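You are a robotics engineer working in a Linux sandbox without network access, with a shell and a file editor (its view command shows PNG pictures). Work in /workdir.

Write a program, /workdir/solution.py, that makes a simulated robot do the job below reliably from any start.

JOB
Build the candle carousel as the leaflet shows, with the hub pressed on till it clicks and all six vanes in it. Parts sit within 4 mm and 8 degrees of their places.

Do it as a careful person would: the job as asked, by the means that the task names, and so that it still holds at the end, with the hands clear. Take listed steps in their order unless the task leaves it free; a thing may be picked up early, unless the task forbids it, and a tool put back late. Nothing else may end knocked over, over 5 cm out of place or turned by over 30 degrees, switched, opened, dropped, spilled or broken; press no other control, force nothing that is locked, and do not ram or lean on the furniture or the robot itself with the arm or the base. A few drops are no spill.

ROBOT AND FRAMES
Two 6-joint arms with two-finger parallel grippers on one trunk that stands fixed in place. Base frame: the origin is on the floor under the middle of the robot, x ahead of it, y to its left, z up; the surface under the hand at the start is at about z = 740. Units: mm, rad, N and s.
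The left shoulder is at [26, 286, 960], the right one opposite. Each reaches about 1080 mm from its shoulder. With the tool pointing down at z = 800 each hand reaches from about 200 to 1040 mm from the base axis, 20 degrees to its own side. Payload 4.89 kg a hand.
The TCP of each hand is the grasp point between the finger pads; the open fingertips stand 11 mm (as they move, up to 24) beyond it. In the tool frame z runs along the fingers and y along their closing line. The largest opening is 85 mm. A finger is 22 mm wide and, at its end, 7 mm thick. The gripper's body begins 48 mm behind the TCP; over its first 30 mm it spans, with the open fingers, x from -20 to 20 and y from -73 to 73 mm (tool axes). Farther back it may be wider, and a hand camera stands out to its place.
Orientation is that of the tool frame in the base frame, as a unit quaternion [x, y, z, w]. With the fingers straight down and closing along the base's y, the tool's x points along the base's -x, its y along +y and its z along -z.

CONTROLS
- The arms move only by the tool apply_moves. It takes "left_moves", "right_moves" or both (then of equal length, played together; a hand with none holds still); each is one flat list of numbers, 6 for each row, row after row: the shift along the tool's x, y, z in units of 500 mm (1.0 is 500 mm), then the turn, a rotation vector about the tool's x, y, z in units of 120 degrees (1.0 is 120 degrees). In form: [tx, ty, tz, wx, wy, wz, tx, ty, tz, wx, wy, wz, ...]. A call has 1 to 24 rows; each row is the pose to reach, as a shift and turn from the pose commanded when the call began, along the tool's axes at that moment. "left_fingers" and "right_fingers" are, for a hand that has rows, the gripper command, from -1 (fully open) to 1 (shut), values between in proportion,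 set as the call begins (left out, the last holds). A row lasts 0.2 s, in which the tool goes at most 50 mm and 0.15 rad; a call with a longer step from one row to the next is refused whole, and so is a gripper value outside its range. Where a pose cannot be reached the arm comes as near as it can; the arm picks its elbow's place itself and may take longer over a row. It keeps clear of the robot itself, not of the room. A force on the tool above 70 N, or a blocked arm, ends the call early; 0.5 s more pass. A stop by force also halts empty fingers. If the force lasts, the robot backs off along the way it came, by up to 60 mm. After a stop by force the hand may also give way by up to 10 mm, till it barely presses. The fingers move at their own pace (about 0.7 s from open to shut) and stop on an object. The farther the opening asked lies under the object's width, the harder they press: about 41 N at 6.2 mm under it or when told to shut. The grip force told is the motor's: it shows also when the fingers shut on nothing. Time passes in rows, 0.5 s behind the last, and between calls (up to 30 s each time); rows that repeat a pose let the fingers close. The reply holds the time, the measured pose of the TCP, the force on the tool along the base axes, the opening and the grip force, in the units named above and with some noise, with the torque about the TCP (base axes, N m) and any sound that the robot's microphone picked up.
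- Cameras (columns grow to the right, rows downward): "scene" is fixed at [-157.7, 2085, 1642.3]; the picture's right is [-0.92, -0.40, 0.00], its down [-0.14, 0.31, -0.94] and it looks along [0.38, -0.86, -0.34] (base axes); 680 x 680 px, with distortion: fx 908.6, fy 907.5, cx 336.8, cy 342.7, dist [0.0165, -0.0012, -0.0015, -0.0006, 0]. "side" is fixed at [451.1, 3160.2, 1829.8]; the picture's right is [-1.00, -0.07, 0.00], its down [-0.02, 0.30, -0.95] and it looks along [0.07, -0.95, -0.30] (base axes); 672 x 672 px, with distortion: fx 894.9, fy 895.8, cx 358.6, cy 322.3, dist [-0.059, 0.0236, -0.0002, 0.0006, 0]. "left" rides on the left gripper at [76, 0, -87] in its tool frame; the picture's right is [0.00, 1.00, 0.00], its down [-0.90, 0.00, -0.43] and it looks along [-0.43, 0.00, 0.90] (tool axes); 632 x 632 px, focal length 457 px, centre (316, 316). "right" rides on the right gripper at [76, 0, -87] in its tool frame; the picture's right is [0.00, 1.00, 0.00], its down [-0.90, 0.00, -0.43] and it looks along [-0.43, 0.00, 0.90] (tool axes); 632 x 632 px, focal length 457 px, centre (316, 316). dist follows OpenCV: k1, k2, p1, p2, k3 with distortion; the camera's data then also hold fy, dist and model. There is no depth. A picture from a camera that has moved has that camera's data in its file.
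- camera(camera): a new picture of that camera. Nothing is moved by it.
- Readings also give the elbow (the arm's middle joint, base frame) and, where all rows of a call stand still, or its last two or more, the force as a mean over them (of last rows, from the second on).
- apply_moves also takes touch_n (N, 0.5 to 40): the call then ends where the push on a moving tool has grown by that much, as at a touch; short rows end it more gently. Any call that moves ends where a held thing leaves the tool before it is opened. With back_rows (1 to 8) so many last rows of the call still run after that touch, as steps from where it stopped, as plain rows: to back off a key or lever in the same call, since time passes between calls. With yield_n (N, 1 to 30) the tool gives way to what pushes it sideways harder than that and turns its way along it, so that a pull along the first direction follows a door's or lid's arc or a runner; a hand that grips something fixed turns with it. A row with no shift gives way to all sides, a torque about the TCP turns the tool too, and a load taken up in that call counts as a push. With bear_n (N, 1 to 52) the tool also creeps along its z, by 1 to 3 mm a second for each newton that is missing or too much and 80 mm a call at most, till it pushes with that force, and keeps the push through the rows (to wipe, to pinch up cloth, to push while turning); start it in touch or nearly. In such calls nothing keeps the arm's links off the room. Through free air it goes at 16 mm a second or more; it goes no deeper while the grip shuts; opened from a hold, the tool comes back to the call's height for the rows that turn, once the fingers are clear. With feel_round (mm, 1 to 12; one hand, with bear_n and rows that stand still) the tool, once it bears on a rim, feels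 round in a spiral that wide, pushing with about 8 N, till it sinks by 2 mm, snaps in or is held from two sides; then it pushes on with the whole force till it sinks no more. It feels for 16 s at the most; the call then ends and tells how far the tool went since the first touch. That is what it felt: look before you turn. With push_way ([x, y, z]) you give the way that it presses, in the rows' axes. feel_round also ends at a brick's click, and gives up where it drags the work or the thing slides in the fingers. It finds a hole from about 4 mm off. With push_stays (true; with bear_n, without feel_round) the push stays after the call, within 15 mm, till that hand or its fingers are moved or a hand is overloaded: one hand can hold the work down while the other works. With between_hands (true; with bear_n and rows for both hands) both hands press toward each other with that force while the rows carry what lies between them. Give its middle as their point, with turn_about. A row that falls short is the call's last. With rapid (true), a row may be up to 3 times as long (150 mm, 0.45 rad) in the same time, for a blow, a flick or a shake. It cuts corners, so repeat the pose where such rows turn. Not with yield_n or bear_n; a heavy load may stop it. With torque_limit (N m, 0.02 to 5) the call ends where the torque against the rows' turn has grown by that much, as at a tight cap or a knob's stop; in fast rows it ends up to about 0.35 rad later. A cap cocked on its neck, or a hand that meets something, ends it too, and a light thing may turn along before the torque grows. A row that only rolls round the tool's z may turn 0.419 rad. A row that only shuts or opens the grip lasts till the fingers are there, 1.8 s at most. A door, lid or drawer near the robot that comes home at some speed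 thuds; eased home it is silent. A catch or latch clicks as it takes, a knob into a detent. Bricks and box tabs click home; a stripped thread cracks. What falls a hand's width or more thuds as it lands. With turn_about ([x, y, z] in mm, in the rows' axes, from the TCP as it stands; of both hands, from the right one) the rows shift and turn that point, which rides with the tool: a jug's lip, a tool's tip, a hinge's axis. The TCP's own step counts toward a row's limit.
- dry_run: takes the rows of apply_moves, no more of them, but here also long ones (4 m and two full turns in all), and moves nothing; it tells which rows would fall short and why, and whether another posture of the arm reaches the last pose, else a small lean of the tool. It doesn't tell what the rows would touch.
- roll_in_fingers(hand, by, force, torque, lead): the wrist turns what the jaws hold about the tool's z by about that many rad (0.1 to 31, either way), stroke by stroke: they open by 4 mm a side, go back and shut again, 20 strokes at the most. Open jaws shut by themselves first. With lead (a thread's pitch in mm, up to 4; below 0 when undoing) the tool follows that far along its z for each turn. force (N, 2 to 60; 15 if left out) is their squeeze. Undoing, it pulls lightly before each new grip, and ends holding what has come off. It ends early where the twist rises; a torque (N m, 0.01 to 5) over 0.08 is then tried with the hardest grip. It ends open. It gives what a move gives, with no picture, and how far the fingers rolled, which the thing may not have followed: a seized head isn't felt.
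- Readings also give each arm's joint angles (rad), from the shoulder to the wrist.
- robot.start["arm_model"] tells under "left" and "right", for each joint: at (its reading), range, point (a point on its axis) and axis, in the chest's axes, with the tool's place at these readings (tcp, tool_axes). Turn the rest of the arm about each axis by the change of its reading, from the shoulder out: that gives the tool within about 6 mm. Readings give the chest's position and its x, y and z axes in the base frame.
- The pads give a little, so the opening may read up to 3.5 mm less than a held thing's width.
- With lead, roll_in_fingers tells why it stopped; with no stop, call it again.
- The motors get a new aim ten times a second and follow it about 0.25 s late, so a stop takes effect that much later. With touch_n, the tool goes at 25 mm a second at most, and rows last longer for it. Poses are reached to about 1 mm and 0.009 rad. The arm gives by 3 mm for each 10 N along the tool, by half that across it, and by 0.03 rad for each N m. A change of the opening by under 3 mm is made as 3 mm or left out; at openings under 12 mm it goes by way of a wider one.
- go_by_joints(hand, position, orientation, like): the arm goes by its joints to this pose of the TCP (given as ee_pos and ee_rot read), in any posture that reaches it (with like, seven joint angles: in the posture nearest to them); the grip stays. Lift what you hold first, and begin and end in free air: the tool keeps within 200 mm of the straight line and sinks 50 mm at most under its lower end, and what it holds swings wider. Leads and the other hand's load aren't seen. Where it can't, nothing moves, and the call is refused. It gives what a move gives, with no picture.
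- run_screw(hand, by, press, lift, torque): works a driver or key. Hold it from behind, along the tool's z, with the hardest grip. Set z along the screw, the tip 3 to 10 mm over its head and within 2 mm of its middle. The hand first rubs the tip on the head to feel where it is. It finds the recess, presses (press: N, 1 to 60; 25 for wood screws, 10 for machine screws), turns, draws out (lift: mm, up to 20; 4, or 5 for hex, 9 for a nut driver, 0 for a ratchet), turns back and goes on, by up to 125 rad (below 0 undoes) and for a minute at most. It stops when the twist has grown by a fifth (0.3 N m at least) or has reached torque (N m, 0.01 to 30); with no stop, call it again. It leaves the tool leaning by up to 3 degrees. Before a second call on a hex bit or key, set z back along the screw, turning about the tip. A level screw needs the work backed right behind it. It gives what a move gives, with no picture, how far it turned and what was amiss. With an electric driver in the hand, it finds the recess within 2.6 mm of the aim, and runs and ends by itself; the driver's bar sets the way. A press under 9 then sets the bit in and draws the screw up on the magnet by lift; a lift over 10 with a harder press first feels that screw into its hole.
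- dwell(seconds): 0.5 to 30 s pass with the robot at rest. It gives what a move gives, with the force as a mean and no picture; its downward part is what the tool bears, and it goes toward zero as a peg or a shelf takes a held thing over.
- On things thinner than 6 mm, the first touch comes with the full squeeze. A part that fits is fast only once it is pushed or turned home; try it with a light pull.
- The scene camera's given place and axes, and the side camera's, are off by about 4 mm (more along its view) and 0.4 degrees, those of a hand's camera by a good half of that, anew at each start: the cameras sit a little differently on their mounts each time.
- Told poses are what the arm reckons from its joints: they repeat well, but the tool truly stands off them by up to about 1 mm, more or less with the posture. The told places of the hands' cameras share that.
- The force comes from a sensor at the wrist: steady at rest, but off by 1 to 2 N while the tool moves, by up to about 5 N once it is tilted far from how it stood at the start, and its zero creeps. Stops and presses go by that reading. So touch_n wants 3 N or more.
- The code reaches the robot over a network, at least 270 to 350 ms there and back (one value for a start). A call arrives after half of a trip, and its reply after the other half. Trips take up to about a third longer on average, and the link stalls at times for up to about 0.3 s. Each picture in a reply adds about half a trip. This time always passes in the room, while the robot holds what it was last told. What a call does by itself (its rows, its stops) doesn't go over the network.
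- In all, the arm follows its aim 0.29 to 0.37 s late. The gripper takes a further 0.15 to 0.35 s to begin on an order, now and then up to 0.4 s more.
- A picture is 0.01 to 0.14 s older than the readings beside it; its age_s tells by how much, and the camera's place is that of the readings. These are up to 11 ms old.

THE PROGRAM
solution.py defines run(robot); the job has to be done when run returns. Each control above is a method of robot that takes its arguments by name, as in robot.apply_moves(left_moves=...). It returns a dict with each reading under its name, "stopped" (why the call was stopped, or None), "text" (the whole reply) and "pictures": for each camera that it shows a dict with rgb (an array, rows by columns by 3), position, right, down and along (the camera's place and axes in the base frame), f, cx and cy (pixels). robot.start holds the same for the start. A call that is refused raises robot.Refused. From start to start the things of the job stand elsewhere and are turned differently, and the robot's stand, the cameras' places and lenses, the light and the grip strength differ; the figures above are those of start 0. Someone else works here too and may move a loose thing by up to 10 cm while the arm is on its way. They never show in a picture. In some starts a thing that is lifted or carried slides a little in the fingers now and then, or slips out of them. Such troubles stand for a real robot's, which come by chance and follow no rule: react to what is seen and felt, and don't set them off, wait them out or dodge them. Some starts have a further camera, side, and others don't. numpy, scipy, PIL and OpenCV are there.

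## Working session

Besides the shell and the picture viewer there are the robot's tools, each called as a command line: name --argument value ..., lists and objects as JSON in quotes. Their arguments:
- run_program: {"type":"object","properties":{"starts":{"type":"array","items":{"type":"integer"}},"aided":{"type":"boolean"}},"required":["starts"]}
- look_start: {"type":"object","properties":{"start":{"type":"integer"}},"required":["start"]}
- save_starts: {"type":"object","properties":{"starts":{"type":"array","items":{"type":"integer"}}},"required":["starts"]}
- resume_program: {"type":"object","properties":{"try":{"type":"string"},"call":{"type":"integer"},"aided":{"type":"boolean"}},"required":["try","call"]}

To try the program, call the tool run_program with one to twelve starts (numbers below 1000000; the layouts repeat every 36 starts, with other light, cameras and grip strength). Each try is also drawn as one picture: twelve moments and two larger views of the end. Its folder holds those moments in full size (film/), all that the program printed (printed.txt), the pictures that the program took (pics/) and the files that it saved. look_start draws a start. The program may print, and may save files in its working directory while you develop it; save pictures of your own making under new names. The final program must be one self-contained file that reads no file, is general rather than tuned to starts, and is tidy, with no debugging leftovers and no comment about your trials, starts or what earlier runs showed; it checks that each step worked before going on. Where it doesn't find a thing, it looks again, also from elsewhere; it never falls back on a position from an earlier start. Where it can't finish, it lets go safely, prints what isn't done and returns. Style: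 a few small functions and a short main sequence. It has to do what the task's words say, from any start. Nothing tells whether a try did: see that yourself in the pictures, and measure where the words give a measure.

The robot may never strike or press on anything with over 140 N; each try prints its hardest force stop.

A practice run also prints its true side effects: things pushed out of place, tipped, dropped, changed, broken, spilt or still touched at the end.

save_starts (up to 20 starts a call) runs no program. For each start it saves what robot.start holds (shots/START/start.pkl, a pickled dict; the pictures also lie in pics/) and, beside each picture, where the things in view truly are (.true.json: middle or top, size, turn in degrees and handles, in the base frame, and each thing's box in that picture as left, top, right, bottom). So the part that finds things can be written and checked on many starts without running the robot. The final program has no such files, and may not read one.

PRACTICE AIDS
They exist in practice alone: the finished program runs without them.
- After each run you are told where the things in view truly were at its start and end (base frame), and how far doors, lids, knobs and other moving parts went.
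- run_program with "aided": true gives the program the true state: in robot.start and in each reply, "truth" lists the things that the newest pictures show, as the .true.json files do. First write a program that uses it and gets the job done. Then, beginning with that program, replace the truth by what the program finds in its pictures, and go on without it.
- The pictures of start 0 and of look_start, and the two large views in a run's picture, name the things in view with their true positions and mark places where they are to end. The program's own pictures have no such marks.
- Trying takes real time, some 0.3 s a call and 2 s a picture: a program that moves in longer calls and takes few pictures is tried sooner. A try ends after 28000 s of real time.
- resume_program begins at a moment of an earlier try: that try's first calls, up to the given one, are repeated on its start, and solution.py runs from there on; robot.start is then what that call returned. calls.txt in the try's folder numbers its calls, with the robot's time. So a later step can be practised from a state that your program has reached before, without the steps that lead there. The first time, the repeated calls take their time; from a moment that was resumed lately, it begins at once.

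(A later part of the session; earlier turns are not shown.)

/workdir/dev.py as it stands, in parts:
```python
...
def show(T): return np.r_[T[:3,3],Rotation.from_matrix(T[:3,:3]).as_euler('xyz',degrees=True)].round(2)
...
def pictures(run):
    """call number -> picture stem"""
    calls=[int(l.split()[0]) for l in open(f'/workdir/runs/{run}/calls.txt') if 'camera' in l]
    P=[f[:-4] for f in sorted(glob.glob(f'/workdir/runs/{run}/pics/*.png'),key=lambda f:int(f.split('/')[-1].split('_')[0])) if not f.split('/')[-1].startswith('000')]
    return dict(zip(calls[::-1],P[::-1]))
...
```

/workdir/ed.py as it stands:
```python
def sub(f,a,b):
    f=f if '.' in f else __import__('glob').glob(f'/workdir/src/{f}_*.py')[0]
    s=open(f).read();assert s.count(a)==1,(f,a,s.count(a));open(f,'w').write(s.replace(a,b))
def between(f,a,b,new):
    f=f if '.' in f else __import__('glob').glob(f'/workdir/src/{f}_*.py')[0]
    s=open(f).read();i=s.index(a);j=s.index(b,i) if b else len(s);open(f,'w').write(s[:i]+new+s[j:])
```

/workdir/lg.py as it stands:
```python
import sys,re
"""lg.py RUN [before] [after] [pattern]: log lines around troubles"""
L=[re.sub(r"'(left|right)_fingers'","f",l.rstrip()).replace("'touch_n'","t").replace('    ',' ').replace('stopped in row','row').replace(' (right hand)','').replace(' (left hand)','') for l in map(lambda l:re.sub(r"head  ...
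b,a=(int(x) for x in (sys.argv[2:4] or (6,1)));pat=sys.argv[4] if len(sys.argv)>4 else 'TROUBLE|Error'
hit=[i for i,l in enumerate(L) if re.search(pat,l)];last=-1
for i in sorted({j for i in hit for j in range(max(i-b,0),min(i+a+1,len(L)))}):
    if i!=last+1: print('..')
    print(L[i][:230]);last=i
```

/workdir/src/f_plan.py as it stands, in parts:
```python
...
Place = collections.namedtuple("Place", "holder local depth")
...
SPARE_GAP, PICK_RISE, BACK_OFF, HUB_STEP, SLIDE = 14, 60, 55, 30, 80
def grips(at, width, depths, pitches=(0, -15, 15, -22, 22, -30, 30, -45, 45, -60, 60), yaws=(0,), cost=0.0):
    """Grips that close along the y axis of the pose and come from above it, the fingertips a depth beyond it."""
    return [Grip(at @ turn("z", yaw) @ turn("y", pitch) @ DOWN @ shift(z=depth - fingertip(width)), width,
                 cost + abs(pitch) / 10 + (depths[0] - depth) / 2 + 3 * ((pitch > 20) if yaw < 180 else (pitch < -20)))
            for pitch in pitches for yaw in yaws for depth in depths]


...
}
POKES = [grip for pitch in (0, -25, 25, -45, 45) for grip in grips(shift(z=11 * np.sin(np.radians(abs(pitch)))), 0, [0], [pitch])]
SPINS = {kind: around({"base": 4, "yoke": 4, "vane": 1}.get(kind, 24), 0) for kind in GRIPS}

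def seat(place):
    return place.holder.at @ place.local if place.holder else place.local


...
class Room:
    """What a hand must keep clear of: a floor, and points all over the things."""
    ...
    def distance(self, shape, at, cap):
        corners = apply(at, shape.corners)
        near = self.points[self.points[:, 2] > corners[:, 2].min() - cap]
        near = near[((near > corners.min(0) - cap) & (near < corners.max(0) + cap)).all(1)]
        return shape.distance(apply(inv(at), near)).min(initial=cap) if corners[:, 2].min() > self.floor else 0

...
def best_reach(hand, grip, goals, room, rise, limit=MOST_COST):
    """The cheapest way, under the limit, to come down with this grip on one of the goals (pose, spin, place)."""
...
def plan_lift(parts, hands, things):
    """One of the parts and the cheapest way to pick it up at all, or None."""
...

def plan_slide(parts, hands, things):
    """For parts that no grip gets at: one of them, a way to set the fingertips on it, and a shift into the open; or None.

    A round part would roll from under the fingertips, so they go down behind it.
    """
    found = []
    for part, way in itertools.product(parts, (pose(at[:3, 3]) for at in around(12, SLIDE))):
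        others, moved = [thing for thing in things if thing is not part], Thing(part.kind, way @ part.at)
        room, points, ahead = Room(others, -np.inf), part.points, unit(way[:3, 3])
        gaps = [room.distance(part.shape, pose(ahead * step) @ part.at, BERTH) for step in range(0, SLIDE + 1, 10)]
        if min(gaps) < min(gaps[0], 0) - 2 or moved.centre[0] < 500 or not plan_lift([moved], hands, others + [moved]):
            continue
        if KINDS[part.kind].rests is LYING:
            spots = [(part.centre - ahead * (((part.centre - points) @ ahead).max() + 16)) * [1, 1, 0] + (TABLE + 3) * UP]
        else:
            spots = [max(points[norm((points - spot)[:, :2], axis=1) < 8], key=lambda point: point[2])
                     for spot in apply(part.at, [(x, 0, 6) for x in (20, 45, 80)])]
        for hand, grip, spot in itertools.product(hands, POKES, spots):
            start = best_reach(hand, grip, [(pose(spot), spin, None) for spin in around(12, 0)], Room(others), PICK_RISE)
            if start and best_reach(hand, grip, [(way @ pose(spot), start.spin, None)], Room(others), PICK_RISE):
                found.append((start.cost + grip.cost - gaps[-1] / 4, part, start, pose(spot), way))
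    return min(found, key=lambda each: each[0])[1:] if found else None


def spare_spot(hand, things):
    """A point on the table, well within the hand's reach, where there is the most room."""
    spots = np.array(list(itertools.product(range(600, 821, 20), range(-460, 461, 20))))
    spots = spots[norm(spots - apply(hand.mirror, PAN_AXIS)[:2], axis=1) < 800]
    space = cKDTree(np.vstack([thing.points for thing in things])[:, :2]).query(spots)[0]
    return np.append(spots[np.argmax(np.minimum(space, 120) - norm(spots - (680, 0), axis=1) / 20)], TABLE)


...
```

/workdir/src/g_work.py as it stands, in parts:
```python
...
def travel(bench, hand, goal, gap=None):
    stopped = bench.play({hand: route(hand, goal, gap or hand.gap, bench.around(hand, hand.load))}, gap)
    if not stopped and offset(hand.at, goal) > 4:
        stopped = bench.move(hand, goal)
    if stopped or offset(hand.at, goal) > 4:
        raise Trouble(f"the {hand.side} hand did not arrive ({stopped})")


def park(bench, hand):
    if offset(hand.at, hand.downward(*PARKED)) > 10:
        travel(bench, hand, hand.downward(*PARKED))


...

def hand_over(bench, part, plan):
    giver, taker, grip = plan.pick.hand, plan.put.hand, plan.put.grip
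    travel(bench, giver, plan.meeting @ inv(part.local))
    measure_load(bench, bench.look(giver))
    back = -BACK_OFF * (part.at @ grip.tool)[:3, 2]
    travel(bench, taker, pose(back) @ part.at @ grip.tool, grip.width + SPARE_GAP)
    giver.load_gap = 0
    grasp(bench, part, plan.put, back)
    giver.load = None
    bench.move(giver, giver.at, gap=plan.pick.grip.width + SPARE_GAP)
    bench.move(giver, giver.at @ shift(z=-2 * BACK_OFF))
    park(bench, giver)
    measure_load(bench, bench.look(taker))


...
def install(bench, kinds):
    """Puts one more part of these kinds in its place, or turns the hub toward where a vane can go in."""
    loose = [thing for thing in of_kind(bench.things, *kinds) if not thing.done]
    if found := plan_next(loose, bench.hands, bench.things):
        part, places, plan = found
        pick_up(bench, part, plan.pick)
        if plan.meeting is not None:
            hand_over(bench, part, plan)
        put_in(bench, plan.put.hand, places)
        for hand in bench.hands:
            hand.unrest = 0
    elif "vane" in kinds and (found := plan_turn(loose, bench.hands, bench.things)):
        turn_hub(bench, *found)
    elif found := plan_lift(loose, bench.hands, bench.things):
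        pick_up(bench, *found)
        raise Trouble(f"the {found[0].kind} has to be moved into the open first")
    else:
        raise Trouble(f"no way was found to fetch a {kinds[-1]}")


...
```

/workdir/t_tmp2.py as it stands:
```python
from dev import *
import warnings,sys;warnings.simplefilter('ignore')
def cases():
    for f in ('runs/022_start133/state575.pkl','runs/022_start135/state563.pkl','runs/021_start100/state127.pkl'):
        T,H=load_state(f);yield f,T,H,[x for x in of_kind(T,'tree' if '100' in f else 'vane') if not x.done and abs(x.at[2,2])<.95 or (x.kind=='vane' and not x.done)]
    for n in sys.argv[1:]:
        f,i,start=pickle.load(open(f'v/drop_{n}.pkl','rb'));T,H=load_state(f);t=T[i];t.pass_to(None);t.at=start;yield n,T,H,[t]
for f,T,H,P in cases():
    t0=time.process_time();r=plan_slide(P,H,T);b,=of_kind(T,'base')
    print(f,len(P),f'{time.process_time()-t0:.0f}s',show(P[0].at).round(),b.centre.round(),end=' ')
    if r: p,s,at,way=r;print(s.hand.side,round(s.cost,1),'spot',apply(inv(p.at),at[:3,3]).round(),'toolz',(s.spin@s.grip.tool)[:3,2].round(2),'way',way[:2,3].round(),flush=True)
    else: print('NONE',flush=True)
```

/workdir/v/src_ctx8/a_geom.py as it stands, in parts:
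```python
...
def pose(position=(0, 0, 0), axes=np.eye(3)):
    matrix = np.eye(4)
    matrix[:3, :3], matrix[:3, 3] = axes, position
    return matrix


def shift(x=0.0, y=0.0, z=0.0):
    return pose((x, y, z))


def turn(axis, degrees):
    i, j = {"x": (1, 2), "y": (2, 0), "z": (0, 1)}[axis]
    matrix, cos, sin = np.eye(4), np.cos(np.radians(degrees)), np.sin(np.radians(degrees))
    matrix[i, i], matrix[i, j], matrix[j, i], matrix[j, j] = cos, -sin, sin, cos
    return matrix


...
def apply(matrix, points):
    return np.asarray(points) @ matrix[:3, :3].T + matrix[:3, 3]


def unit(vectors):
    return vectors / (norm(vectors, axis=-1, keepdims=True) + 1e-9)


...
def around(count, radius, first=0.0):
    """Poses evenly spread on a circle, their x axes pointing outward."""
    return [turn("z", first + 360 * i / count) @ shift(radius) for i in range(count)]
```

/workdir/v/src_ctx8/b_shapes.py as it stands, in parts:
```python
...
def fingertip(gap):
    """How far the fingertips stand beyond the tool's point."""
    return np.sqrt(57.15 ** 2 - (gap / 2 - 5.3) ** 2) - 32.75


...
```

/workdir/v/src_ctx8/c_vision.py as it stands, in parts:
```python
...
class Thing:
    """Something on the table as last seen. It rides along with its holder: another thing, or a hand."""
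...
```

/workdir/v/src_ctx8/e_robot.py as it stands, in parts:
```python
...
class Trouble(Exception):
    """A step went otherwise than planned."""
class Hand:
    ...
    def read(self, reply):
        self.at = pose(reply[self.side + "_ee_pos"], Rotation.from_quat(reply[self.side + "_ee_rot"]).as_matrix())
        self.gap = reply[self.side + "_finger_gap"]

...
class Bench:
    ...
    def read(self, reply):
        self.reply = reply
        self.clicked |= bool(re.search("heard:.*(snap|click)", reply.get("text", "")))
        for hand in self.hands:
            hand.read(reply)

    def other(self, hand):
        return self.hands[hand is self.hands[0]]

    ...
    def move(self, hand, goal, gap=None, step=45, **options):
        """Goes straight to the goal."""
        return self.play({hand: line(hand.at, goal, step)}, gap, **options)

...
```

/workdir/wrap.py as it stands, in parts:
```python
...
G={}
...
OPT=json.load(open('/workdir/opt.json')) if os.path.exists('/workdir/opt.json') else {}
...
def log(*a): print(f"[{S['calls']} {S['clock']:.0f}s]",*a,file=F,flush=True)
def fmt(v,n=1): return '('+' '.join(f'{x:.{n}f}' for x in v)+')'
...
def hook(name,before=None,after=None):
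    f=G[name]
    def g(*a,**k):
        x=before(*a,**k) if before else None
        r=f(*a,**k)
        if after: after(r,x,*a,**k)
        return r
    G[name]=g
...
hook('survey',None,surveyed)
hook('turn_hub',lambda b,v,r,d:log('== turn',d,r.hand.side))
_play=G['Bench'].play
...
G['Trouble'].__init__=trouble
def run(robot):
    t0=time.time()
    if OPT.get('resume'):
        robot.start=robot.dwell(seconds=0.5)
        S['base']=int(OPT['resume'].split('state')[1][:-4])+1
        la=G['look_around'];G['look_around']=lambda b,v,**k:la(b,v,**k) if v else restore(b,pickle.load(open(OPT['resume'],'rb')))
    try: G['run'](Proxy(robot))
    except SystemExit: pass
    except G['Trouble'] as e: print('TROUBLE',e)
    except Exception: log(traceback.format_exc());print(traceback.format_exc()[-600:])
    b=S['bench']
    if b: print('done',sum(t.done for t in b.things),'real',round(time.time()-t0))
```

```bash
cd /workdir && export OMP_NUM_THREADS=1 OPENBLAS_NUM_THREADS=1 && python3 - <<'E'
from ed import *
between('f','def plan_slide(','def spare_spot(','''def slides(part, hands, others):
    """Shifts that take the part to where it can be picked up and run it into nothing, the roomiest first."""
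    room, ways = Room(others, -np.inf), []
    for way in (at[:3, 3] for at in around(12, SLIDE)):
        gaps = [room.distance(part.shape, pose(share * way) @ part.at, BERTH) for share in np.linspace(0, 1, 9)]
        if min(gaps) > min(gaps[0], 0) - 2 and (part.centre + way)[0] > 480:
            ways.append((sum(gaps) + 10 * hands[0].unrest * random.random(), way))
    for _, way in sorted(ways, key=lambda each: -each[0]):
        moved = Thing(part.kind, pose(way) @ part.at)
        if plan_lift([moved], hands, others + [moved]):
            yield way


def plan_slide(parts, hands, things):
    """For parts that no grip gets at: one of them, a way to set the fingertips on it, and a shift; or None.

    A round part would roll from under the fingertips, so they rather go down behind it.
    """
    for part in parts:
        others, points = [thing for thing in things if thing is not part], part.points
        room, rolls = Room(others), KINDS[part.kind].rests is LYING
        tops = [max(points[norm((points - point)[:, :2], axis=1) < 9], key=lambda top: top[2]) for point in points[:8]]
        for way in slides(part, hands, others):
            behind = part.centre - unit(way) * (((part.centre - points) @ unit(way)).max() + 16)
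            spots = [(np.append(behind[:2], TABLE + 3), 0 if rolls else 10)]
            spots += [(top, 10 * rolls + (top[2] - TABLE) / 5) for top in tops]
            found = []
            for hand, grip, (spot, cost) in itertools.product(hands, POKES, spots):
                places = [(pose(spot), spin, Place(None, pose(spot), 0)) for spin in around(12, 0)]
                reach = best_reach(hand, grip, places, room, PICK_RISE)
                if reach and best_reach(hand, grip, [(pose(spot + way), reach.spin, None)], room, PICK_RISE):
                    found.append((cost + reach.cost + grip.cost, part, reach, way))
            if found:
                return min(found, key=lambda each: each[0])[1:]
    return None


''')
sub('g','''def hand_over(bench, part, plan):''','''def slide_out(bench, part, reach, way):
    """Draws the part along the table with the shut fingertips, bearing down lightly."""
    hand, tool = reach.hand, seat(reach.place) @ reach.spin @ reach.grip.tool
    park(bench, bench.other(hand))
    travel(bench, hand, shift(z=PICK_RISE) @ tool, 0)
    bench.move(hand, shift(z=10) @ tool, touch_n=5)
    bench.move(hand, shift(z=-2) @ tool, step=2.5, touch_n=4)
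    bench.move(hand, pose(way) @ hand.at, step=4, bear_n=6, push_way=(-hand.at[2, :3]).tolist())
    bench.move(hand, shift(z=PICK_RISE) @ hand.at)


def hand_over(bench, part, plan):''')
sub('g','''    else:
        raise Trouble(f"no way was found to fetch a {kinds[-1]}")''','''    elif found := plan_slide(loose, bench.hands, bench.things):
        slide_out(bench, *found)
        raise Trouble(f"the {found[0].kind} had to be slid into the open first")
    else:
        raise Trouble(f"no way was found to fetch a {kinds[-1]}")''')
E
sed -i 's/if r: p,s,at,way=r;/if r: p,s,way=r;at=seat(s.place);/; s/way\[:2,3\]/way[:2]/' t_tmp2.py
timeout 560 python3 t_tmp2.py vane0 vane1 vane4 tree22 candle3 candle15 post15
```

```text
runs/022_start133/state575.pkl 1 9s [601.  22. 754. 162.   0.  33.] [633. -83. 762.] left 2.2 spot [90.  8. 10.] toolz [-0.   -0.42 -0.91] way [ 0. 80.]
runs/022_start135/state563.pkl 1 8s [621.  40. 800. 145.  31. 118.] [655. -16. 762.] left 1.3 spot [81. 14. 14.] toolz [ 0.37 -0.21 -0.91] way [ 0. 80.]
runs/021_start100/state127.pkl 1 3s [ 945.  -34.  758. -175.   78. -132.] [772.  37. 762.] right 2.8 spot [-11.  -2.   4.] toolz [ 0.37  0.21 -0.91] way [ -0. -80.]
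vane0 1 8s [512. -64. 746. -81.  -5.  84.] [630. -48. 762.] left 0.8 spot [68. -0.  7.] toolz [ 0.37 -0.21 -0.91] way [ 0. 80.]
vane1 1 5s [582. 133. 753. -44.   8.  50.] [700.  25. 762.] left 0.1 spot [85.  9. 14.] toolz [ 0.  0. -1.] way [69. 40.]
vane4 1 6s [ 733.  203.  758.    0.    7. -160.] [763.  99. 762.] left 1.0 spot [77. -0.  7.] toolz [ 0.42  0.   -0.91] way [-69.  40.]
tree22 1 5s [ 716. -255.  754.  105.   90.    0.] [630. -50. 762.] right 3.9 spot [-8.  2. 47.] toolz [-0.37  0.21 -0.91] way [80.  0.]
candle3 1 9s [ 716. -145.  747. -169.   90.    0.] [619. -17. 762.] left 4.0 spot [ 4.  9. 84.] toolz [ 0. -0. -1.] way [80.  0.]
candle15 1 9s [ 704. -120.  747. -155.   90.    0.] [700.  25. 762.] left 0.5 spot [-7. -1. 27.] toolz [ 0. -0. -1.] way [-80.   0.]
post15 1 8s [ 648. -120.  749.   -4.   90.    0.] [700.  25. 762.] left 0.5 spot [-9.  0. 14.] toolz [ 0. -0. -1.] way [-80.   0.]
```

```bash
cd /workdir && python3 - <<'E'
from ed import *
sub('g','''    bench.move(hand, shift(z=PICK_RISE) @ hand.at)


def hand_over''','''    bench.move(hand, shift(z=PICK_RISE) @ hand.at)
    bench.things.remove(part)


def hand_over''')
s=open('wrap.py').read()
s=s.replace("def run(robot):\n    t0=time.time()\n","def run(robot):\n    t0=time.time()\n    if isinstance(OPT.get('resume'),dict): OPT['resume']=OPT['resume'].get(os.getcwd().split('start')[-1])\n")
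s=s.replace("hook('turn_hub',","hook('slide_out',lambda b,p,r,w:log('== slide',p.kind,fmt(show(p.at)),r.hand.side,'spot',fmt(G['seat'](r.place)[:3,3]),'way',fmt(w)))\nhook('turn_hub',")
open('wrap.py','w').write(s)
E
grep -n "TROUBLE\|== install" runs/022_start133/log.txt | sed -n '19,28p' | cut -c1-100;  grep -n "TROUBLE\|== install" runs/022_start135/log.txt | sed -n '20,26p'| cut -c1-100; sed -n '125,129p' runs/021_start100/calls.txt | cut -c1-100; ls -d runs/01[57]*; head -3 runs/017_start20/log.txt | cut -c1-200
cat > opt.json <<'E'
{"troubles": 7, "resume": {"100": "/workdir/runs/021_start100/state127.pkl", "133": "/workdir/runs/022_start133/state423.pkl", "135": "/workdir/runs/022_start135/state430.pkl"}, "stop": "candle"}
E
```

```text
686:[375 744s] == install ('vane',)
706:[387 777s] TROUBLE the vane slipped out of the fingers
715:[406 802s] == install ('vane',)
750:[423 844s] == install ('vane',)
777:[423 844s] TROUBLE no way was found to fetch a vane
786:[442 882s] == install ('vane',)
813:[442 882s] TROUBLE no way was found to fetch a vane
822:[461 920s] == install ('vane',)
849:[461 920s] TROUBLE no way was found to fetch a vane
858:[480 960s] == install ('vane',)
736:[402 826s] == install ('vane',)
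752:[411 849s] TROUBLE the vane slipped out of the fingers
761:[430 875s] == install ('vane',)
788:[430 875s] TROUBLE no way was found to fetch a vane
797:[449 913s] == install ('vane',)
824:[449 913s] TROUBLE no way was found to fetch a vane
833:[468 944s] == install ('vane',)
125 266.6 s apply_moves
126 268.0 s apply_moves
127 268.3 s camera
128 272.0 s apply_moves
129 275.4 s apply_moves
runs/015_start4
runs/017_start20
[0 0s] == install ('vane',)
[0 0s] plan vane (619.7 394.4 762.8 -5.1 -0.2 -0.1) 0.3s left w12 (11 0 31 180 15 180) cost 6.2; left w12 (11 0 31 180 15 180) cost 7.0;
[1 948s]    mv l 17 {'left_fingers': 0.39} (631.8 396.6 852.7) F(1.3 -0.5 0.6) gap 26.1  
```

resume_program --try "021_start100" --call 127

```text
start 100: the program ran to its end; ended at 714 s after 180 calls; force stops 0; side effects: none; picture: runs/023_start100/film.png
truly, at the start (base frame, mm): carousel base middle [772.0, 37.0, 762.0], turned -97.0 degrees; carousel turntable middle [530.0, 10.0, 827.0], turned -169.0 degrees; wooden tree middle [590.0, -401.0, 772.0], turned 98.0 degrees; wooden tree middle [496.0, -273.0, 772.0], turned 107.0 degrees; wooden snowman middle [882.0, -236.0, 772.0], turned 29.0 degrees; turned post middle [740.0, -152.0, 819.0], turned -103.0 degrees; red candle middle [686.0, -140.0, 780.0], turned -103.0 degrees; turned post middle [728.0, -206.0, 819.0], turned -103.0 degrees; red candle middle [674.0, -193.0, 780.0], turned -103.0 degrees; turned post middle [716.0, -259.0, 819.0], turned -103.0 degrees; red candle middle [662.0, -247.0, 780.0], turned -103.0 degrees; turned post middle [704.0, -313.0, 819.0], turned -103.0 degrees; red candle middle [650.0, -301.0, 780.0], turned -103.0 degrees; cross yoke middle [748.0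, 323.0, 746.0], turned -45.0 degrees; fan vane middle [739.0, 536.0, 751.0], turned 54.0 degrees; fan vane middle [605.0, 454.0, 765.0], turned 1.0 degrees
truly, at the end (base frame, mm): carousel base middle [772.0, 37.0, 762.0], turned -97.0 degrees; carousel turntable middle [772.0, 37.0, 843.0], turned -158.0 degrees; wooden tree middle [999.0, -15.0, 751.0], turned -12.0 degrees; wooden tree middle [759.0, 70.0, 816.0], turned 73.0 degrees; wooden snowman middle [807.0, 33.0, 817.0], turned 20.0 degrees; turned post middle [740.0, -152.0, 819.0], turned -103.0 degrees; red candle middle [686.0, -140.0, 780.0], turned -103.0 degrees; turned post middle [728.0, -206.0, 819.0], turned -103.0 degrees; red candle middle [674.0, -193.0, 780.0], turned -103.0 degrees; turned post middle [716.0, -259.0, 819.0], turned -103.0 degrees; red candle middle [662.0, -247.0, 780.0], turned -103.0 degrees; turned post middle [704.0, -313.0, 819.0], turned -101.0 degrees; red candle middle [650.0, -301.0, 780.0], turned -103.0 degrees; cross yoke middle [748.0, 323.0, 746.0], turned -45.0 degrees; fan vane middle [739.0, 536.0, 751.0], turned 54.0 degrees; fan vane middle [605.0, 454.0, 765.0], turned 1.0 degrees
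Trying again: the tree had to be slid into the open first
Trying again: the tree had to be slid into the open first
Trying again: the tree had to be slid into the open first
Trying again: the tree slipped out of the fingers
Trying again: the tree is not where it was
Trying again: the tree is not where it was
Trying again: the tree is not where it was
TROUBLE the tree had to be slid into the open first
done 3 real 1168
```

```bash
cd /workdir && python3 lg.py 023_start100 0 0 'slide|TROUBLE|found|bear|STOP|fit#|plan|heard' | grep -v '^\.\.' | cut -c1-210
```

```text
[0 0s] plan tree (944.7 -33.6 758.4 -175.1 78.4 -131.7) 0.1s NONE
[0 0s] == slide tree (944.7 -33.6 758.4 -175.1 78.4 -131.7) right spot (950.3 -30.4 768.1) way (-0.0 -80.0 0.0)
[6 300s] mv r 20 {'bear_n': 6} (941.0 -113.5 766.4) F(-0.3 4.1 5.4) gap 0.0
[7 301s] TROUBLE the tree had to be slid into the open first
[26 327s] found 25 done 3 [('tree', '(950 -35 758 -171 80 -122)', 0.56)] [] (1.3 1.1 1.0 -0.8 -4.4 4.2) (-0.6 0.8 -0.6 0.8 -1.0 -2.4)
[26 327s] plan tree (949.7 -35.1 757.6 -171.4 79.8 -121.9) 0.1s NONE
[26 327s] == slide tree (949.7 -35.1 757.6 -171.4 79.8 -121.9) right spot (954.7 -31.4 767.5) way (40.0 -69.3 0.0)
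[31 356s] mv r 21 {'bear_n': 6} (985.8 -103.7 766.3) F(-3.1 4.1 7.2) gap 0.0
[32 357s] TROUBLE the tree had to be slid into the open first
[51 383s] found 25 done 3 [('tree', '(956 -33 756 -165 82 -112)', 0.6)] [] (1.3 1.1 1.0 -0.8 -4.4 4.2) (-0.6 0.8 -0.6 0.8 -1.0 -2.4)
[51 383s] plan tree (955.9 -32.7 756.4 -165.4 82.0 -112.3) 0.1s NONE
[51 383s] == slide tree (955.9 -32.7 756.4 -165.4 82.0 -112.3) right spot (960.4 -29.0 766.6) way (-69.3 -40.0 0.0)
[56 417s] mv r 21 {'bear_n': 6} (887.8 -77.9 766.2) F(2.8 1.7 5.3) gap 0.0
[57 419s] TROUBLE the tree had to be slid into the open first
[76 444s] found 25 done 3 [('rack', '(695 -226 740 0 0 -13)', 0.69), ('tray', '(572 384 740 0 0 1)', 0.71), ('yoke', '(747 322 740 0 0 -45)', 0.75), ('block', '(565 -130 740 0 0 0)', 0.84), ('hub', '(593 592 74
[76 444s] plan tree (970.6 -29.9 755.1 169.6 86.6 -124.3) 0.1s NONE
[80 482s]   fit#1 tree 0.72  d (0.3 0.1 0.6 0.4 -0.2 0.9) at (971.4 -30.1 755.4 168.4 87.0 -124.6)
[83 489s] mv r 4  (966.5 -28.0 834.7) F(0.4 0.2 -0.4) gap 0.0 STOP row 4: the held thing left the tool; the commanded pose is now the measured one
[84 491s] TROUBLE the tree slipped out of the fingers
[103 518s] found 25 done 3 [('tree', '(990 -46 758 -179 80 -104)', 0.62)] [] (1.3 1.1 1.0 -0.8 -4.4 4.2) (-0.6 0.8 -0.6 0.8 -1.0 -2.4)
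[103 518s] plan tree (990.2 -45.9 757.6 -179.5 79.8 -104.3) 0.1s NONE
[107 538s] TROUBLE the tree is not where it was
[107 538s]   fit#2 tree 0.00 LOW d (0.0 -0.0 0.0 0.0 -0.0 -0.0) at (990.2 -45.9 757.6 -179.5 79.8 -104.3)
[126 565s] found 25 done 3 [('rack', '(695 -227 740 0 0 -13)', 0.71), ('tray', '(572 384 740 0 0 1)', 0.71), ('yoke', '(747 323 740 0 0 -45)', 0.74), ('block', '(565 -130 740 0 0 -0)', 0.85), ('hub', '(593 592 
[126 565s] plan tree (990.7 -45.3 757.8 -176.4 79.5 -101.2) 0.1s NONE
[130 593s] TROUBLE the tree is not where it was
[130 593s]   fit#3 tree 0.00 LOW d (-0.0 0.0 0.0 -0.0 -0.0 0.0) at (990.7 -45.3 757.8 -176.4 79.5 -101.2)
[149 620s] found 25 done 3 [] [] (1.3 1.1 1.0 -0.8 -4.4 4.2) (-0.6 0.8 -0.6 0.8 -1.0 -2.4)
[149 620s] plan tree (990.5 -45.7 757.2 -176.4 79.7 -101.0) 0.1s NONE
[153 640s] TROUBLE the tree is not where it was
[153 640s]   fit#4 tree 0.00 LOW d (-0.0 0.0 0.0 0.0 0.0 0.0) at (990.5 -45.7 757.2 -176.4 79.7 -101.0)
[172 667s] found 25 done 3 [('rack', '(695 -226 740 0 0 -13)', 0.72), ('tray', '(572 384 740 0 0 1)', 0.8), ('yoke', '(747 322 740 0 0 -45)', 0.73), ('block', '(565 -130 740 0 0 0)', 0.85), ('hub', '(593 592 74
[172 667s] plan tree (990.8 -45.4 757.0 -167.3 80.8 -91.8) 0.1s NONE
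[172 667s] == slide tree (990.8 -45.4 757.0 -167.3 80.8 -91.8) right spot (992.4 -42.1 767.4) way (-0.0 -80.0 0.0)
[178 712s] mv r 20 {'bear_n': 6} (983.8 -135.0 764.6) F(2.2 4.5 5.9) gap 0.0
[179 714s] TROUBLE the tree had to be slid into the open first
```

```bash
cd /workdir && python3 -c "
import cv2,numpy as np
a=[cv2.imread(f'runs/023_start100/fit00{i}.jpg') for i in (1,2)]
print([x.shape for x in a])
from dev import *
P=pictures('023_start100');print(sorted(P.items())[-40:][:3],len(P))
fs=sorted(glob.glob('runs/023_start100/pics/*.png'));print(len(fs),fs[:3])
"; sed -n '/^\[76 /,/^\[84 /p' runs/023_start100/log.txt | cut -c1-170 | tail -14;  sed -n '/^\[103 /,/^\[107 /p' runs/023_start100/log.txt | cut -c1-170 | tail -9
```

```text
[(632, 632, 3), (10, 10, 3)]
[(231, '/workdir/runs/023_start100/pics/267_right'), (235, '/workdir/runs/023_start100/pics/272_right'), (238, '/workdir/runs/023_start100/pics/275_left')] 89
89 ['runs/023_start100/pics/153_left.png', 'runs/023_start100/pics/166_left.png', 'runs/023_start100/pics/167_right.png']
[76 444s] == install ('snowman', 'tree')
[76 444s] plan tree (970.6 -29.9 755.1 169.6 86.6 -124.3) 0.1s NONE
[77 471s]    mv l 19  (420.1 561.7 1100.6) F(0.6 -0.5 0.2) gap 85.2  
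[77 471s]      err (0.10 1.70 0.60) (0.00 0.34 -0.34)
[78 478s]    mv r 24 {'right_fingers': 0.06} (957.3 -162.3 991.7) F(-0.1 0.2 -0.8) gap 40.0  
[79 482s]    mv r 12 {'right_fingers': 0.06} (966.0 -27.8 834.7) F(0.3 0.8 -1.0) gap 40.0  
[79 482s]      err (-0.40 0.12 1.24) (0.07 -0.36 -0.04)
[80 482s]   fit#1 tree 0.72  d (0.3 0.1 0.6 0.4 -0.2 0.9) at (971.4 -30.1 755.4 168.4 87.0 -124.6)
[81 486s]    mv r 3 {'touch_n': 5} (966.8 -27.7 774.2) F(0.5 1.0 -0.7) gap 40.0  
[81 486s]      err (-0.24 0.53 0.40) (0.25 0.17 -0.24)
[82 487s]    mv r 1 {'right_fingers': 1.0} (966.8 -27.8 774.2) F(0.6 0.9 -0.9) gap 21.9  
[82 487s]      err (-0.00 -0.10 -0.00) (0.00 -0.00 -0.00)
[83 489s]    mv r 4  (966.5 -28.0 834.7) F(0.4 0.2 -0.4) gap 0.0 STOP stopped in row 4 (right hand): the held thing left the tool; the commanded pose is now the measured 
[84 491s]    dwell   {'seconds': 1}  
[103 518s] found 25 done 3 [('tree', '(990 -46 758 -179 80 -104)', 0.62)] [] (1.3 1.1 1.0 -0.8 -4.4 4.2) (-0.6 0.8 -0.6 0.8 -1.0 -2.4)
[103 518s] == install ('snowman', 'tree')
[103 518s] plan tree (990.2 -45.9 757.6 -179.5 79.8 -104.3) 0.1s NONE
[104 529s]    mv l 17  (420.9 561.3 1098.9) F(0.6 -1.0 0.0) gap 85.2  
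[104 529s]      err (0.90 1.30 -1.10) (-0.23 0.00 -0.23)
[105 536s]    mv r 24 {'right_fingers': 0.06} (979.0 -106.1 945.6) F(-0.5 0.1 -1.1) gap 39.6  
[106 538s]    mv r 7 {'right_fingers': 0.06} (981.6 -36.4 834.1) F(0.0 0.3 -1.4) gap 39.6  
[106 538s]      err (-0.24 -0.47 -0.77) (-0.12 -0.10 0.08)
[107 538s] TROUBLE the tree is not where it was
```

```bash
cd /workdir && python3 -c "
import cv2,numpy as np
a=[cv2.imread('runs/023_start100/fit001.jpg'),cv2.imread('runs/023_start100/pics/272_right.png')]
cv2.imwrite('v/m.png',np.hstack(a))"
```

```text
(no output)
```

View /workdir/v/m.png

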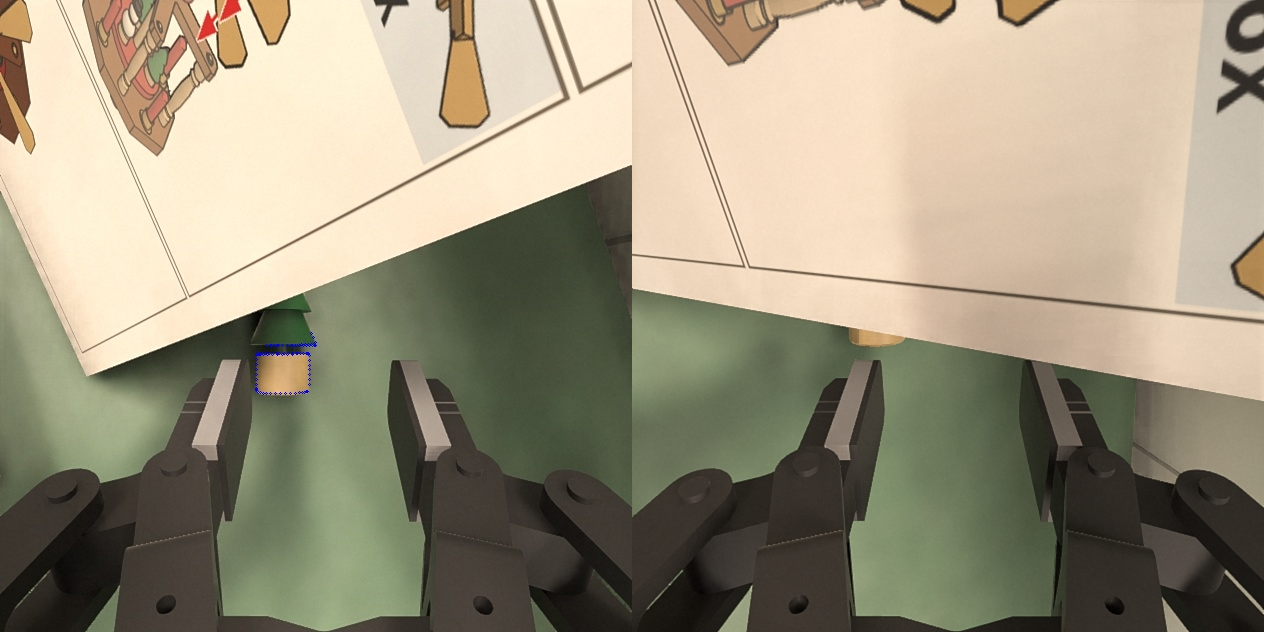

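```bash
cd /workdir && python3 - <<'E'
from ed import *
sub('f','''    A round part would roll from under the fingertips, so they rather go down behind it.''','''    A round part would roll from under the fingertips, so they go down behind it.''')
sub('f','''        room, rolls = Room(others), KINDS[part.kind].rests is LYING
        tops = [max(points[norm((points - point)[:, :2], axis=1) < 9], key=lambda top: top[2]) for point in points[:8]]
''','''        spots = [max(points[norm((points - point)[:, :2], axis=1) < 9], key=lambda top: top[2]) for point in points[:8]]
        room, found = Room(others), []
''')
between('f','''            behind = part.centre''','''            if found:
                return min(found, key=lambda each: each[0])[1:]
    return None


def spare_spot''','''            if KINDS[part.kind].rests is LYING:
                behind = part.centre - unit(way) * (((part.centre - points) @ unit(way)).max() + 16)
                spots = [np.append(behind[:2], TABLE + 3)]
            for hand, grip, spot in itertools.product(hands, POKES, map(pose, spots)):
                reach = best_reach(hand, grip, [(spot, spin, Place(None, spot, 0)) for spin in around(12, 0)], room, PICK_RISE)
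                if reach and best_reach(hand, grip, [(pose(way) @ spot, reach.spin, None)], room, PICK_RISE):
                    found.append((reach.cost + grip.cost + spot[2, 3] / 5, part, reach, way))
''')
E
sed -n '/^def plan_slide/,/^def spare_spot/p' src/f_plan.py; export OMP_NUM_THREADS=1; python3 t_tmp2.py tree22
cat > opt.json <<'E'
{"troubles": 7, "resume": {"133": "/workdir/runs/022_start133/state423.pkl", "135": "/workdir/runs/022_start135/state430.pkl"}}
E
```

```text
def plan_slide(parts, hands, things):
    """For parts that no grip gets at: one of them, a way to set the fingertips on it, and a shift; or None.

    A round part would roll from under the fingertips, so they go down behind it.
    """
    for part in parts:
        others, points = [thing for thing in things if thing is not part], part.points
        spots = [max(points[norm((points - point)[:, :2], axis=1) < 9], key=lambda top: top[2]) for point in points[:8]]
        room, found = Room(others), []
        for way in slides(part, hands, others):
            if KINDS[part.kind].rests is LYING:
                behind = part.centre - unit(way) * (((part.centre - points) @ unit(way)).max() + 16)
                spots = [np.append(behind[:2], TABLE + 3)]
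            for hand, grip, spot in itertools.product(hands, POKES, map(pose, spots)):
                reach = best_reach(hand, grip, [(spot, spin, Place(None, spot, 0)) for spin in around(12, 0)], room, PICK_RISE)
                if reach and best_reach(hand, grip, [(pose(way) @ spot, reach.spin, None)], room, PICK_RISE):
                    found.append((reach.cost + grip.cost + spot[2, 3] / 5, part, reach, way))
            if found:
                return min(found, key=lambda each: each[0])[1:]
    return None


def spare_spot(hand, things):
runs/022_start133/state575.pkl 1 9s [601.  22. 754. 162.   0.  33.] [633. -83. 762.] left 2.2 spot [90.  8. 10.] toolz [-0.   -0.42 -0.91] way [ 0. 80.]
runs/022_start135/state563.pkl 1 9s [621.  40. 800. 145.  31. 118.] [655. -16. 762.] left 1.3 spot [81. 14. 14.] toolz [ 0.37 -0.21 -0.91] way [ 0. 80.]
runs/021_start100/state127.pkl 1 12s [ 945.  -34.  758. -175.   78. -132.] [772.  37. 762.] NONE
tree22 1 21s [ 716. -255.  754.  105.   90.    0.] [630. -50. 762.] right 10.9 spot [ 11. -13. -16.] toolz [-0.71  0.   -0.71] way [ -0. -80.]
```

resume_program --try "022_start135" --call 430

```text
start 135: the program ran to its end; ended at 1402 s after 170 calls; force stops 0; side effects: none; picture: runs/024_start135/film.png
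truly, at the start (base frame, mm): carousel base middle [655.0, -16.0, 762.0], turned -92.0 degrees; carousel turntable middle [539.0, -155.0, 820.0], turned 92.0 degrees; wooden tree middle [753.0, -152.0, 772.0], turned 87.0 degrees; wooden tree middle [890.0, -214.0, 772.0], turned -140.0 degrees; wooden snowman middle [491.0, -444.0, 772.0], turned -62.0 degrees; turned post middle [708.0, -228.0, 819.0], turned -95.0 degrees; red candle middle [653.0, -223.0, 780.0], turned -95.0 degrees; turned post middle [704.0, -283.0, 819.0], turned -95.0 degrees; red candle middle [648.0, -278.0, 780.0], turned -95.0 degrees; turned post middle [699.0, -337.0, 819.0], turned -95.0 degrees; red candle middle [643.0, -333.0, 780.0], turned -95.0 degrees; turned post middle [694.0, -392.0, 819.0], turned -95.0 degrees; red candle middle [639.0, -387.0, 780.0], turned -95.0 degrees; cross yoke middle [686.0, 236.0, 746.0], turned -48.0 degrees; fan vane middle [700.0, 508.0, 751.0], turned 21.0 degrees; fan vane middle [532.0, 346.0, 765.0], turned 0.0 degrees
truly, at the end (base frame, mm): carousel base middle [655.0, -16.0, 762.0], turned -92.0 degrees; carousel turntable middle [655.0, -16.0, 843.0], turned 44.0 degrees; wooden tree middle [679.0, -42.0, 816.0], turned -126.0 degrees; wooden tree middle [621.0, -24.0, 816.0], turned -138.0 degrees; wooden snowman middle [665.0, 18.0, 817.0], turned 46.0 degrees; turned post middle [597.0, -71.0, 825.0], turned -79.0 degrees; red candle middle [575.0, -13.0, 804.0], turned -77.0 degrees; turned post middle [600.0, 42.0, 825.0], turned -77.0 degrees; red candle middle [652.0, -96.0, 804.0], turned -76.0 degrees; turned post middle [709.0, -75.0, 825.0], turned -77.0 degrees; red candle middle [658.0, 64.0, 804.0], turned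 -137.0 degrees; turned post middle [713.0, 38.0, 825.0], turned -63.0 degrees; red candle middle [734.0, -19.0, 804.0], turned -106.0 degrees; cross yoke middle [655.0, -16.0, 889.0], turned -47.0 degrees; fan vane middle [722.0, -35.0, 932.0], turned -16.0 degrees; fan vane middle [595.0, 92.0, 770.0], turned 115.0 degrees
Trying again: the vane had to be slid into the open first
Trying again: the vane had to be slid into the open first
Trying again: the vane had to be slid into the open first
Trying again: the vane had to be slid into the open first
Trying again: the vane had to be slid into the open first
Trying again: no way was found to fetch a vane
Trying again: no way was found to fetch a vane
TROUBLE the vane had to be slid into the open first
done 19 real 1566
```

resume_program --try "022_start133" --call 423

```text
start 133: the program ran to its end; ended at 1122 s after 103 calls; force stops 0; side effects: none; picture: runs/025_start133/film.png
truly, at the start (base frame, mm): carousel base middle [633.0, -84.0, 762.0], turned 112.0 degrees; carousel turntable middle [561.0, -313.0, 820.0], turned 30.0 degrees; wooden tree middle [788.0, -311.0, 772.0], turned 141.0 degrees; wooden tree middle [614.0, -525.0, 772.0], turned 9.0 degrees; wooden snowman middle [486.0, -453.0, 772.0], turned 102.0 degrees; turned post middle [728.0, -261.0, 819.0], turned -91.0 degrees; red candle middle [672.0, -260.0, 780.0], turned -91.0 degrees; turned post middle [727.0, -316.0, 819.0], turned -91.0 degrees; red candle middle [671.0, -315.0, 780.0], turned -91.0 degrees; turned post middle [726.0, -371.0, 819.0], turned -91.0 degrees; red candle middle [670.0, -370.0, 780.0], turned -91.0 degrees; turned post middle [725.0, -426.0, 819.0], turned -91.0 degrees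; red candle middle [669.0, -425.0, 780.0], turned -91.0 degrees; cross yoke middle [711.0, 268.0, 746.0], turned 179.0 degrees; fan vane middle [498.0, 325.0, 765.0], turned 8.0 degrees; fan vane middle [569.0, 457.0, 751.0], turned 49.0 degrees
truly, at the end (base frame, mm): carousel base middle [633.0, -84.0, 762.0], turned 112.0 degrees; carousel turntable middle [633.0, -84.0, 843.0], turned 52.0 degrees; wooden tree middle [661.0, -106.0, 816.0], turned 175.0 degrees; wooden tree middle [600.0, -97.0, 816.0], turned 48.0 degrees; wooden snowman middle [639.0, -48.0, 817.0], turned -161.0 degrees; turned post middle [601.0, -157.0, 825.0], turned -85.0 degrees; red candle middle [559.0, -113.0, 804.0], turned -24.0 degrees; turned post middle [560.0, -52.0, 825.0], turned -70.0 degrees; red candle middle [604.0, -9.0, 804.0], turned -99.0 degrees; turned post middle [664.0, -10.0, 825.0], turned -54.0 degrees; red candle middle [707.0, -55.0, 804.0], turned -144.0 degrees; cross yoke middle [633.0, -84.0, 889.0], turned 157.0 degrees; fan vane middle [652.0, -17.0, 932.0], turned 74.0 degrees; fan vane middle [700.0, -67.0, 932.0], turned 14.0 degrees; fan vane middle [566.0, -101.0, 932.0], turned -166.0 degrees; fan vane middle [681.0, -134.0, 932.0], turned -46.0 degrees
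Trying again: the vane had to be slid into the open first
Trying again: the vane had to be slid into the open first
The carousel is built.
done 20 real 788
```

```bash
cd /workdir && for r in 025_start133 024_start135; do python3 lg.py $r 0 0 "== slide|bear|STOP|heard|'vane', '" | grep -v '^\.\.' | sed "s/found.*'vane', '/found /" | cut -c1-170 | head -24; done; python3 lg.py 024_start135 0 12 "== slide" | head -13 | cut -c1-170
```

```text
[0 0s] == slide vane (600.4 21.3 753.4 161.9 0.2 32.8) left spot (681.8 61.1 746.0) way (0.0 80.0 0.0)
[5 887s] mv l 20 {'bear_n': 6} (682.5 150.5 766.3) F(-0.6 -1.1 4.9) gap 0.0
[25 915s] found (600 23 753 162 0 33)', 0.74)] [] (0.3 0.3 -0.7 3.2 0.0 -2.6) (-0.3 0.1 -3.6 -4.4 0.5 -1.2)
[25 915s] == slide vane (600.0 22.7 753.3 161.7 0.1 32.6) left spot (681.5 62.1 746.1) way (-40.0 69.3 0.0)
[30 964s] mv l 21 {'bear_n': 6} (648.2 139.4 766.4) F(2.3 -2.1 7.4) gap 0.0
[50 994s] found (593 34 752 123 -0 30)', 0.72)] [] (0.3 0.3 -0.7 3.2 0.0 -2.6) (-0.3 0.1 -3.6 -4.4 0.5 -1.2)
[78 1079s] mv l 8 {t: 5} (595.3 -93.0 961.0) F(-0.6 1.0 1.5) gap 12.0 STOP row 8: touch
[0 0s] == slide vane (621.2 40.1 798.7 146.3 30.7 117.8) left spot (606.9 109.3 753.5) way (0.0 80.0 0.0)
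[5 913s] mv l 21 {'bear_n': 6} (598.1 193.4 766.0) F(1.6 -3.7 5.8) gap 0.0
[25 940s] found (621 40 799 146 31 118)', 0.75)] [] (-0.7 -1.3 -1.1 -2.5 4.3 0.6) (-1.0 -2.2 -1.2 -7.3 1.4 0.5)
[25 940s] == slide vane (621.3 40.1 798.7 146.5 30.7 117.9) left spot (607.0 109.3 753.5) way (0.0 80.0 0.0)
[30 984s] mv l 21 {'bear_n': 6} (597.5 193.5 766.0) F(0.1 -3.4 5.9) gap 0.0
[50 1012s] found (630 39 790 -34 31 118)', 0.7)] [] (-0.7 -1.3 -1.1 -2.5 4.3 0.6) (-1.0 -2.2 -1.2 -7.3 1.4 0.5)
[50 1012s] == slide vane (629.6 38.8 790.2 -34.1 30.9 117.9) left spot (579.5 94.6 754.2) way (0.0 80.0 0.0)
[55 1063s] mv l 21 {'bear_n': 6} (570.9 179.1 765.8) F(0.5 -3.8 7.0) gap 0.0
[75 1090s] found (621 41 799 145 31 118)', 0.73)] [] (-0.7 -1.3 -1.1 -2.5 4.3 0.6) (-
[75 1090s] == slide vane (621.3 40.5 799.3 145.3 31.3 117.9) left spot (607.2 109.5 753.8) way (-40.0 69.3 0.0)
[80 1141s] mv l 20 {'bear_n': 6} (559.0 182.5 765.9) F(2.0 -3.7 6.6) gap 0.0
[100 1169s] found (617 28 782 145 19 111)', 0.42)] [] (-0.7 -1.3 -1.1 -2.5 4.3 0.6) (-1.0 -2.2 -1.2 -7.3 1.4 0.5)
[100 1169s] == slide vane (616.7 28.4 781.9 145.0 18.9 111.3) left spot (608.0 109.4 751.2) way (40.0 69.3 0.0)
[105 1213s] mv l 21 {'bear_n': 6} (653.0 186.0 766.2) F(-3.1 -3.7 6.5) gap 0.0
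[125 1242s] found (639 36 740 112 -4 126)', 0.44)] [] (-0.7 -1.3 -1.1 -2.5 4.3 0.6) (-
[163 1354s] found (622 43 798 155 29 118)', 0.72)] [] (-0.7 -1.3 -1.1 -2.5 4.3 0.6) (-
[163 1354s] == slide vane (622.1 43.1 798.2 154.7 29.2 117.9) right spot (607.0 111.8 752.4) way (-40.0 69.3 0.0)
[167 1395s] mv r 5 {t: 4} (607.0 111.5 781.4) F(-0.3 0.3 1.8) gap 0.0 STOP row 5: touch
[168 1400s] mv r 21 {'bear_n': 6} (567.5 180.3 763.9) F(0.4 -2.6 5.6) gap 0.0
..
[0 0s] == slide vane (621.2 40.1 798.7 146.3 30.7 117.8) left spot (606.9 109.3 753.5) way (0.0 80.0 0.0)
[1 897s] mv r 19  (420.3 -560.1 1101.2) F(0.0 -0.2 0.5) gap 85.3
[1 897s]   err (0.30 -0.10 1.20) (-0.00 0.11 0.34)
[2 903s] mv l 17 {f: 1.0} (597.8 114.2 839.5) F(0.6 -0.4 -0.6) gap 0.0
[2 903s]   err (-0.30 -0.22 -0.55) (0.11 -0.14 -0.11)
[3 906s] mv l 2 {t: 5} (597.7 114.6 790.3) F(1.1 0.0 -0.5) gap 0.0
[3 906s]   err (-0.40 0.18 0.25) (0.11 -0.14 -0.11)
[4 908s] mv l 5 {t: 4} (598.5 114.8 777.7) F(1.0 0.3 -1.1) gap 0.0
[4 908s]   err (0.40 0.38 -0.35) (-0.25 -0.18 -0.21)
[5 913s] mv l 21 {'bear_n': 6} (598.1 193.4 766.0) F(1.6 -3.7 5.8) gap 0.0
[5 913s]   err (-0.40 -1.40 -11.70) (-0.42 -0.26 -0.08)
[6 914s] mv l 2  (598.3 194.4 823.7) F(1.0 -0.2 -1.4) gap 0.0
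```

```bash
cd /workdir && python3 - <<'E'
from ed import *
between('f','def plan_slide(','def spare_spot(','''def fingertip_spots(part, way):
    """Where the fingertips can come down to slide the part: on it, or behind it if it would roll from under them."""
    spots = apply(part.at, [part.shape.centre + (x, 0, 0) for x in (0, -25, 25, 40)])
    if KINDS[part.kind].rests is LYING:
        spots = [part.centre - unit(way) * (((part.centre - part.points) @ unit(way)).max() + 12)]
    return [shift(x, y, part.points[:, 2].min() + 3) for x, y, _ in spots]


def plan_slide(parts, hands, things):
    """For parts that no grip gets at: one of them, a way to set the fingertips down, and a shift; or None."""
    for part in parts:
        others = [thing for thing in things if thing is not part]
        room, found = Room(others), []
        for way in slides(part, hands, others):
            for hand, grip, spot in itertools.product(hands, POKES, fingertip_spots(part, way)):
                goals = [(spot, spin, Place(None, spot, 0)) for spin in around(12, 0)]
                reach = best_reach(hand, grip, goals, room, PICK_RISE)
                if reach and best_reach(hand, grip, [(pose(way) @ spot, reach.spin, None)], room, PICK_RISE):
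                    found.append((reach.cost + grip.cost, part, reach, way))
            if found:
                return min(found, key=lambda each: each[0])[1:]
    return None


''')
sub('f','''POKES = [grip for pitch in (0, -25, 25, -45, 45) for grip in grips(shift(z=11 * np.sin(np.radians(abs(pitch)))), 0, [0], [pitch])]
''','''# Poses of the shut hand with the lowest edge of its fingertips at the origin.
POKES = [Grip(turn("y", pitch) @ DOWN @ shift(11 * np.sign(pitch), 0, -fingertip(0)), 0, abs(pitch) / 10)
         for pitch in (0, -25, 25, -45, 45)]
''')
sub('g','''    bench.move(hand, shift(z=10) @ tool, touch_n=5)
    bench.move(hand, shift(z=-2) @ tool, step=2.5, touch_n=4)
    bench.move(hand, pose(way)''','''    bench.move(hand, shift(z=-5) @ tool, step=3, touch_n=4)
    bench.move(hand, pose(way)''')
E
export OMP_NUM_THREADS=1; python3 t_tmp2.py tree22 vane0 vane1 vane4
```

```text
runs/022_start133/state575.pkl 1 7s [601.  22. 754. 162.   0.  33.] [633. -83. 762.] left 2.1 spot [89. -3. 10.] toolz [-0.   -0.42 -0.91] way [ 0. 80.]
runs/022_start135/state563.pkl 1 7s [621.  40. 800. 145.  31. 118.] [655. -16. 762.] left 1.1 spot [93. -4.  8.] toolz [ 0.37 -0.21 -0.91] way [ 0. 80.]
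runs/021_start100/state127.pkl 1 14s [ 945.  -34.  758. -175.   78. -132.] [772.  37. 762.] NONE
tree22 1 27s [ 716. -255.  754.  105.   90.    0.] [630. -50. 762.] NONE
vane0 1 7s [512. -64. 746. -81.  -5.  84.] [630. -48. 762.] left 3.3 spot [88. 11.  1.] toolz [ 0.37 -0.21 -0.91] way [ 0. 80.]
vane1 1 5s [582. 133. 753. -44.   8.  50.] [700.  25. 762.] right 0.1 spot [50.  3. -1.] toolz [ 0.  0. -1.] way [69. 40.]
vane4 1 5s [ 733.  203.  758.    0.    7. -160.] [763.  99. 762.] left 1.2 spot [90. -0. -3.] toolz [ 0.37 -0.21 -0.91] way [-69.  40.]
```

```bash
cd /workdir && python3 - <<'E'
from ed import *
sub('f','.max() + 12)]','.max() + 14)]')
E
echo ok
```

```text
ok
```

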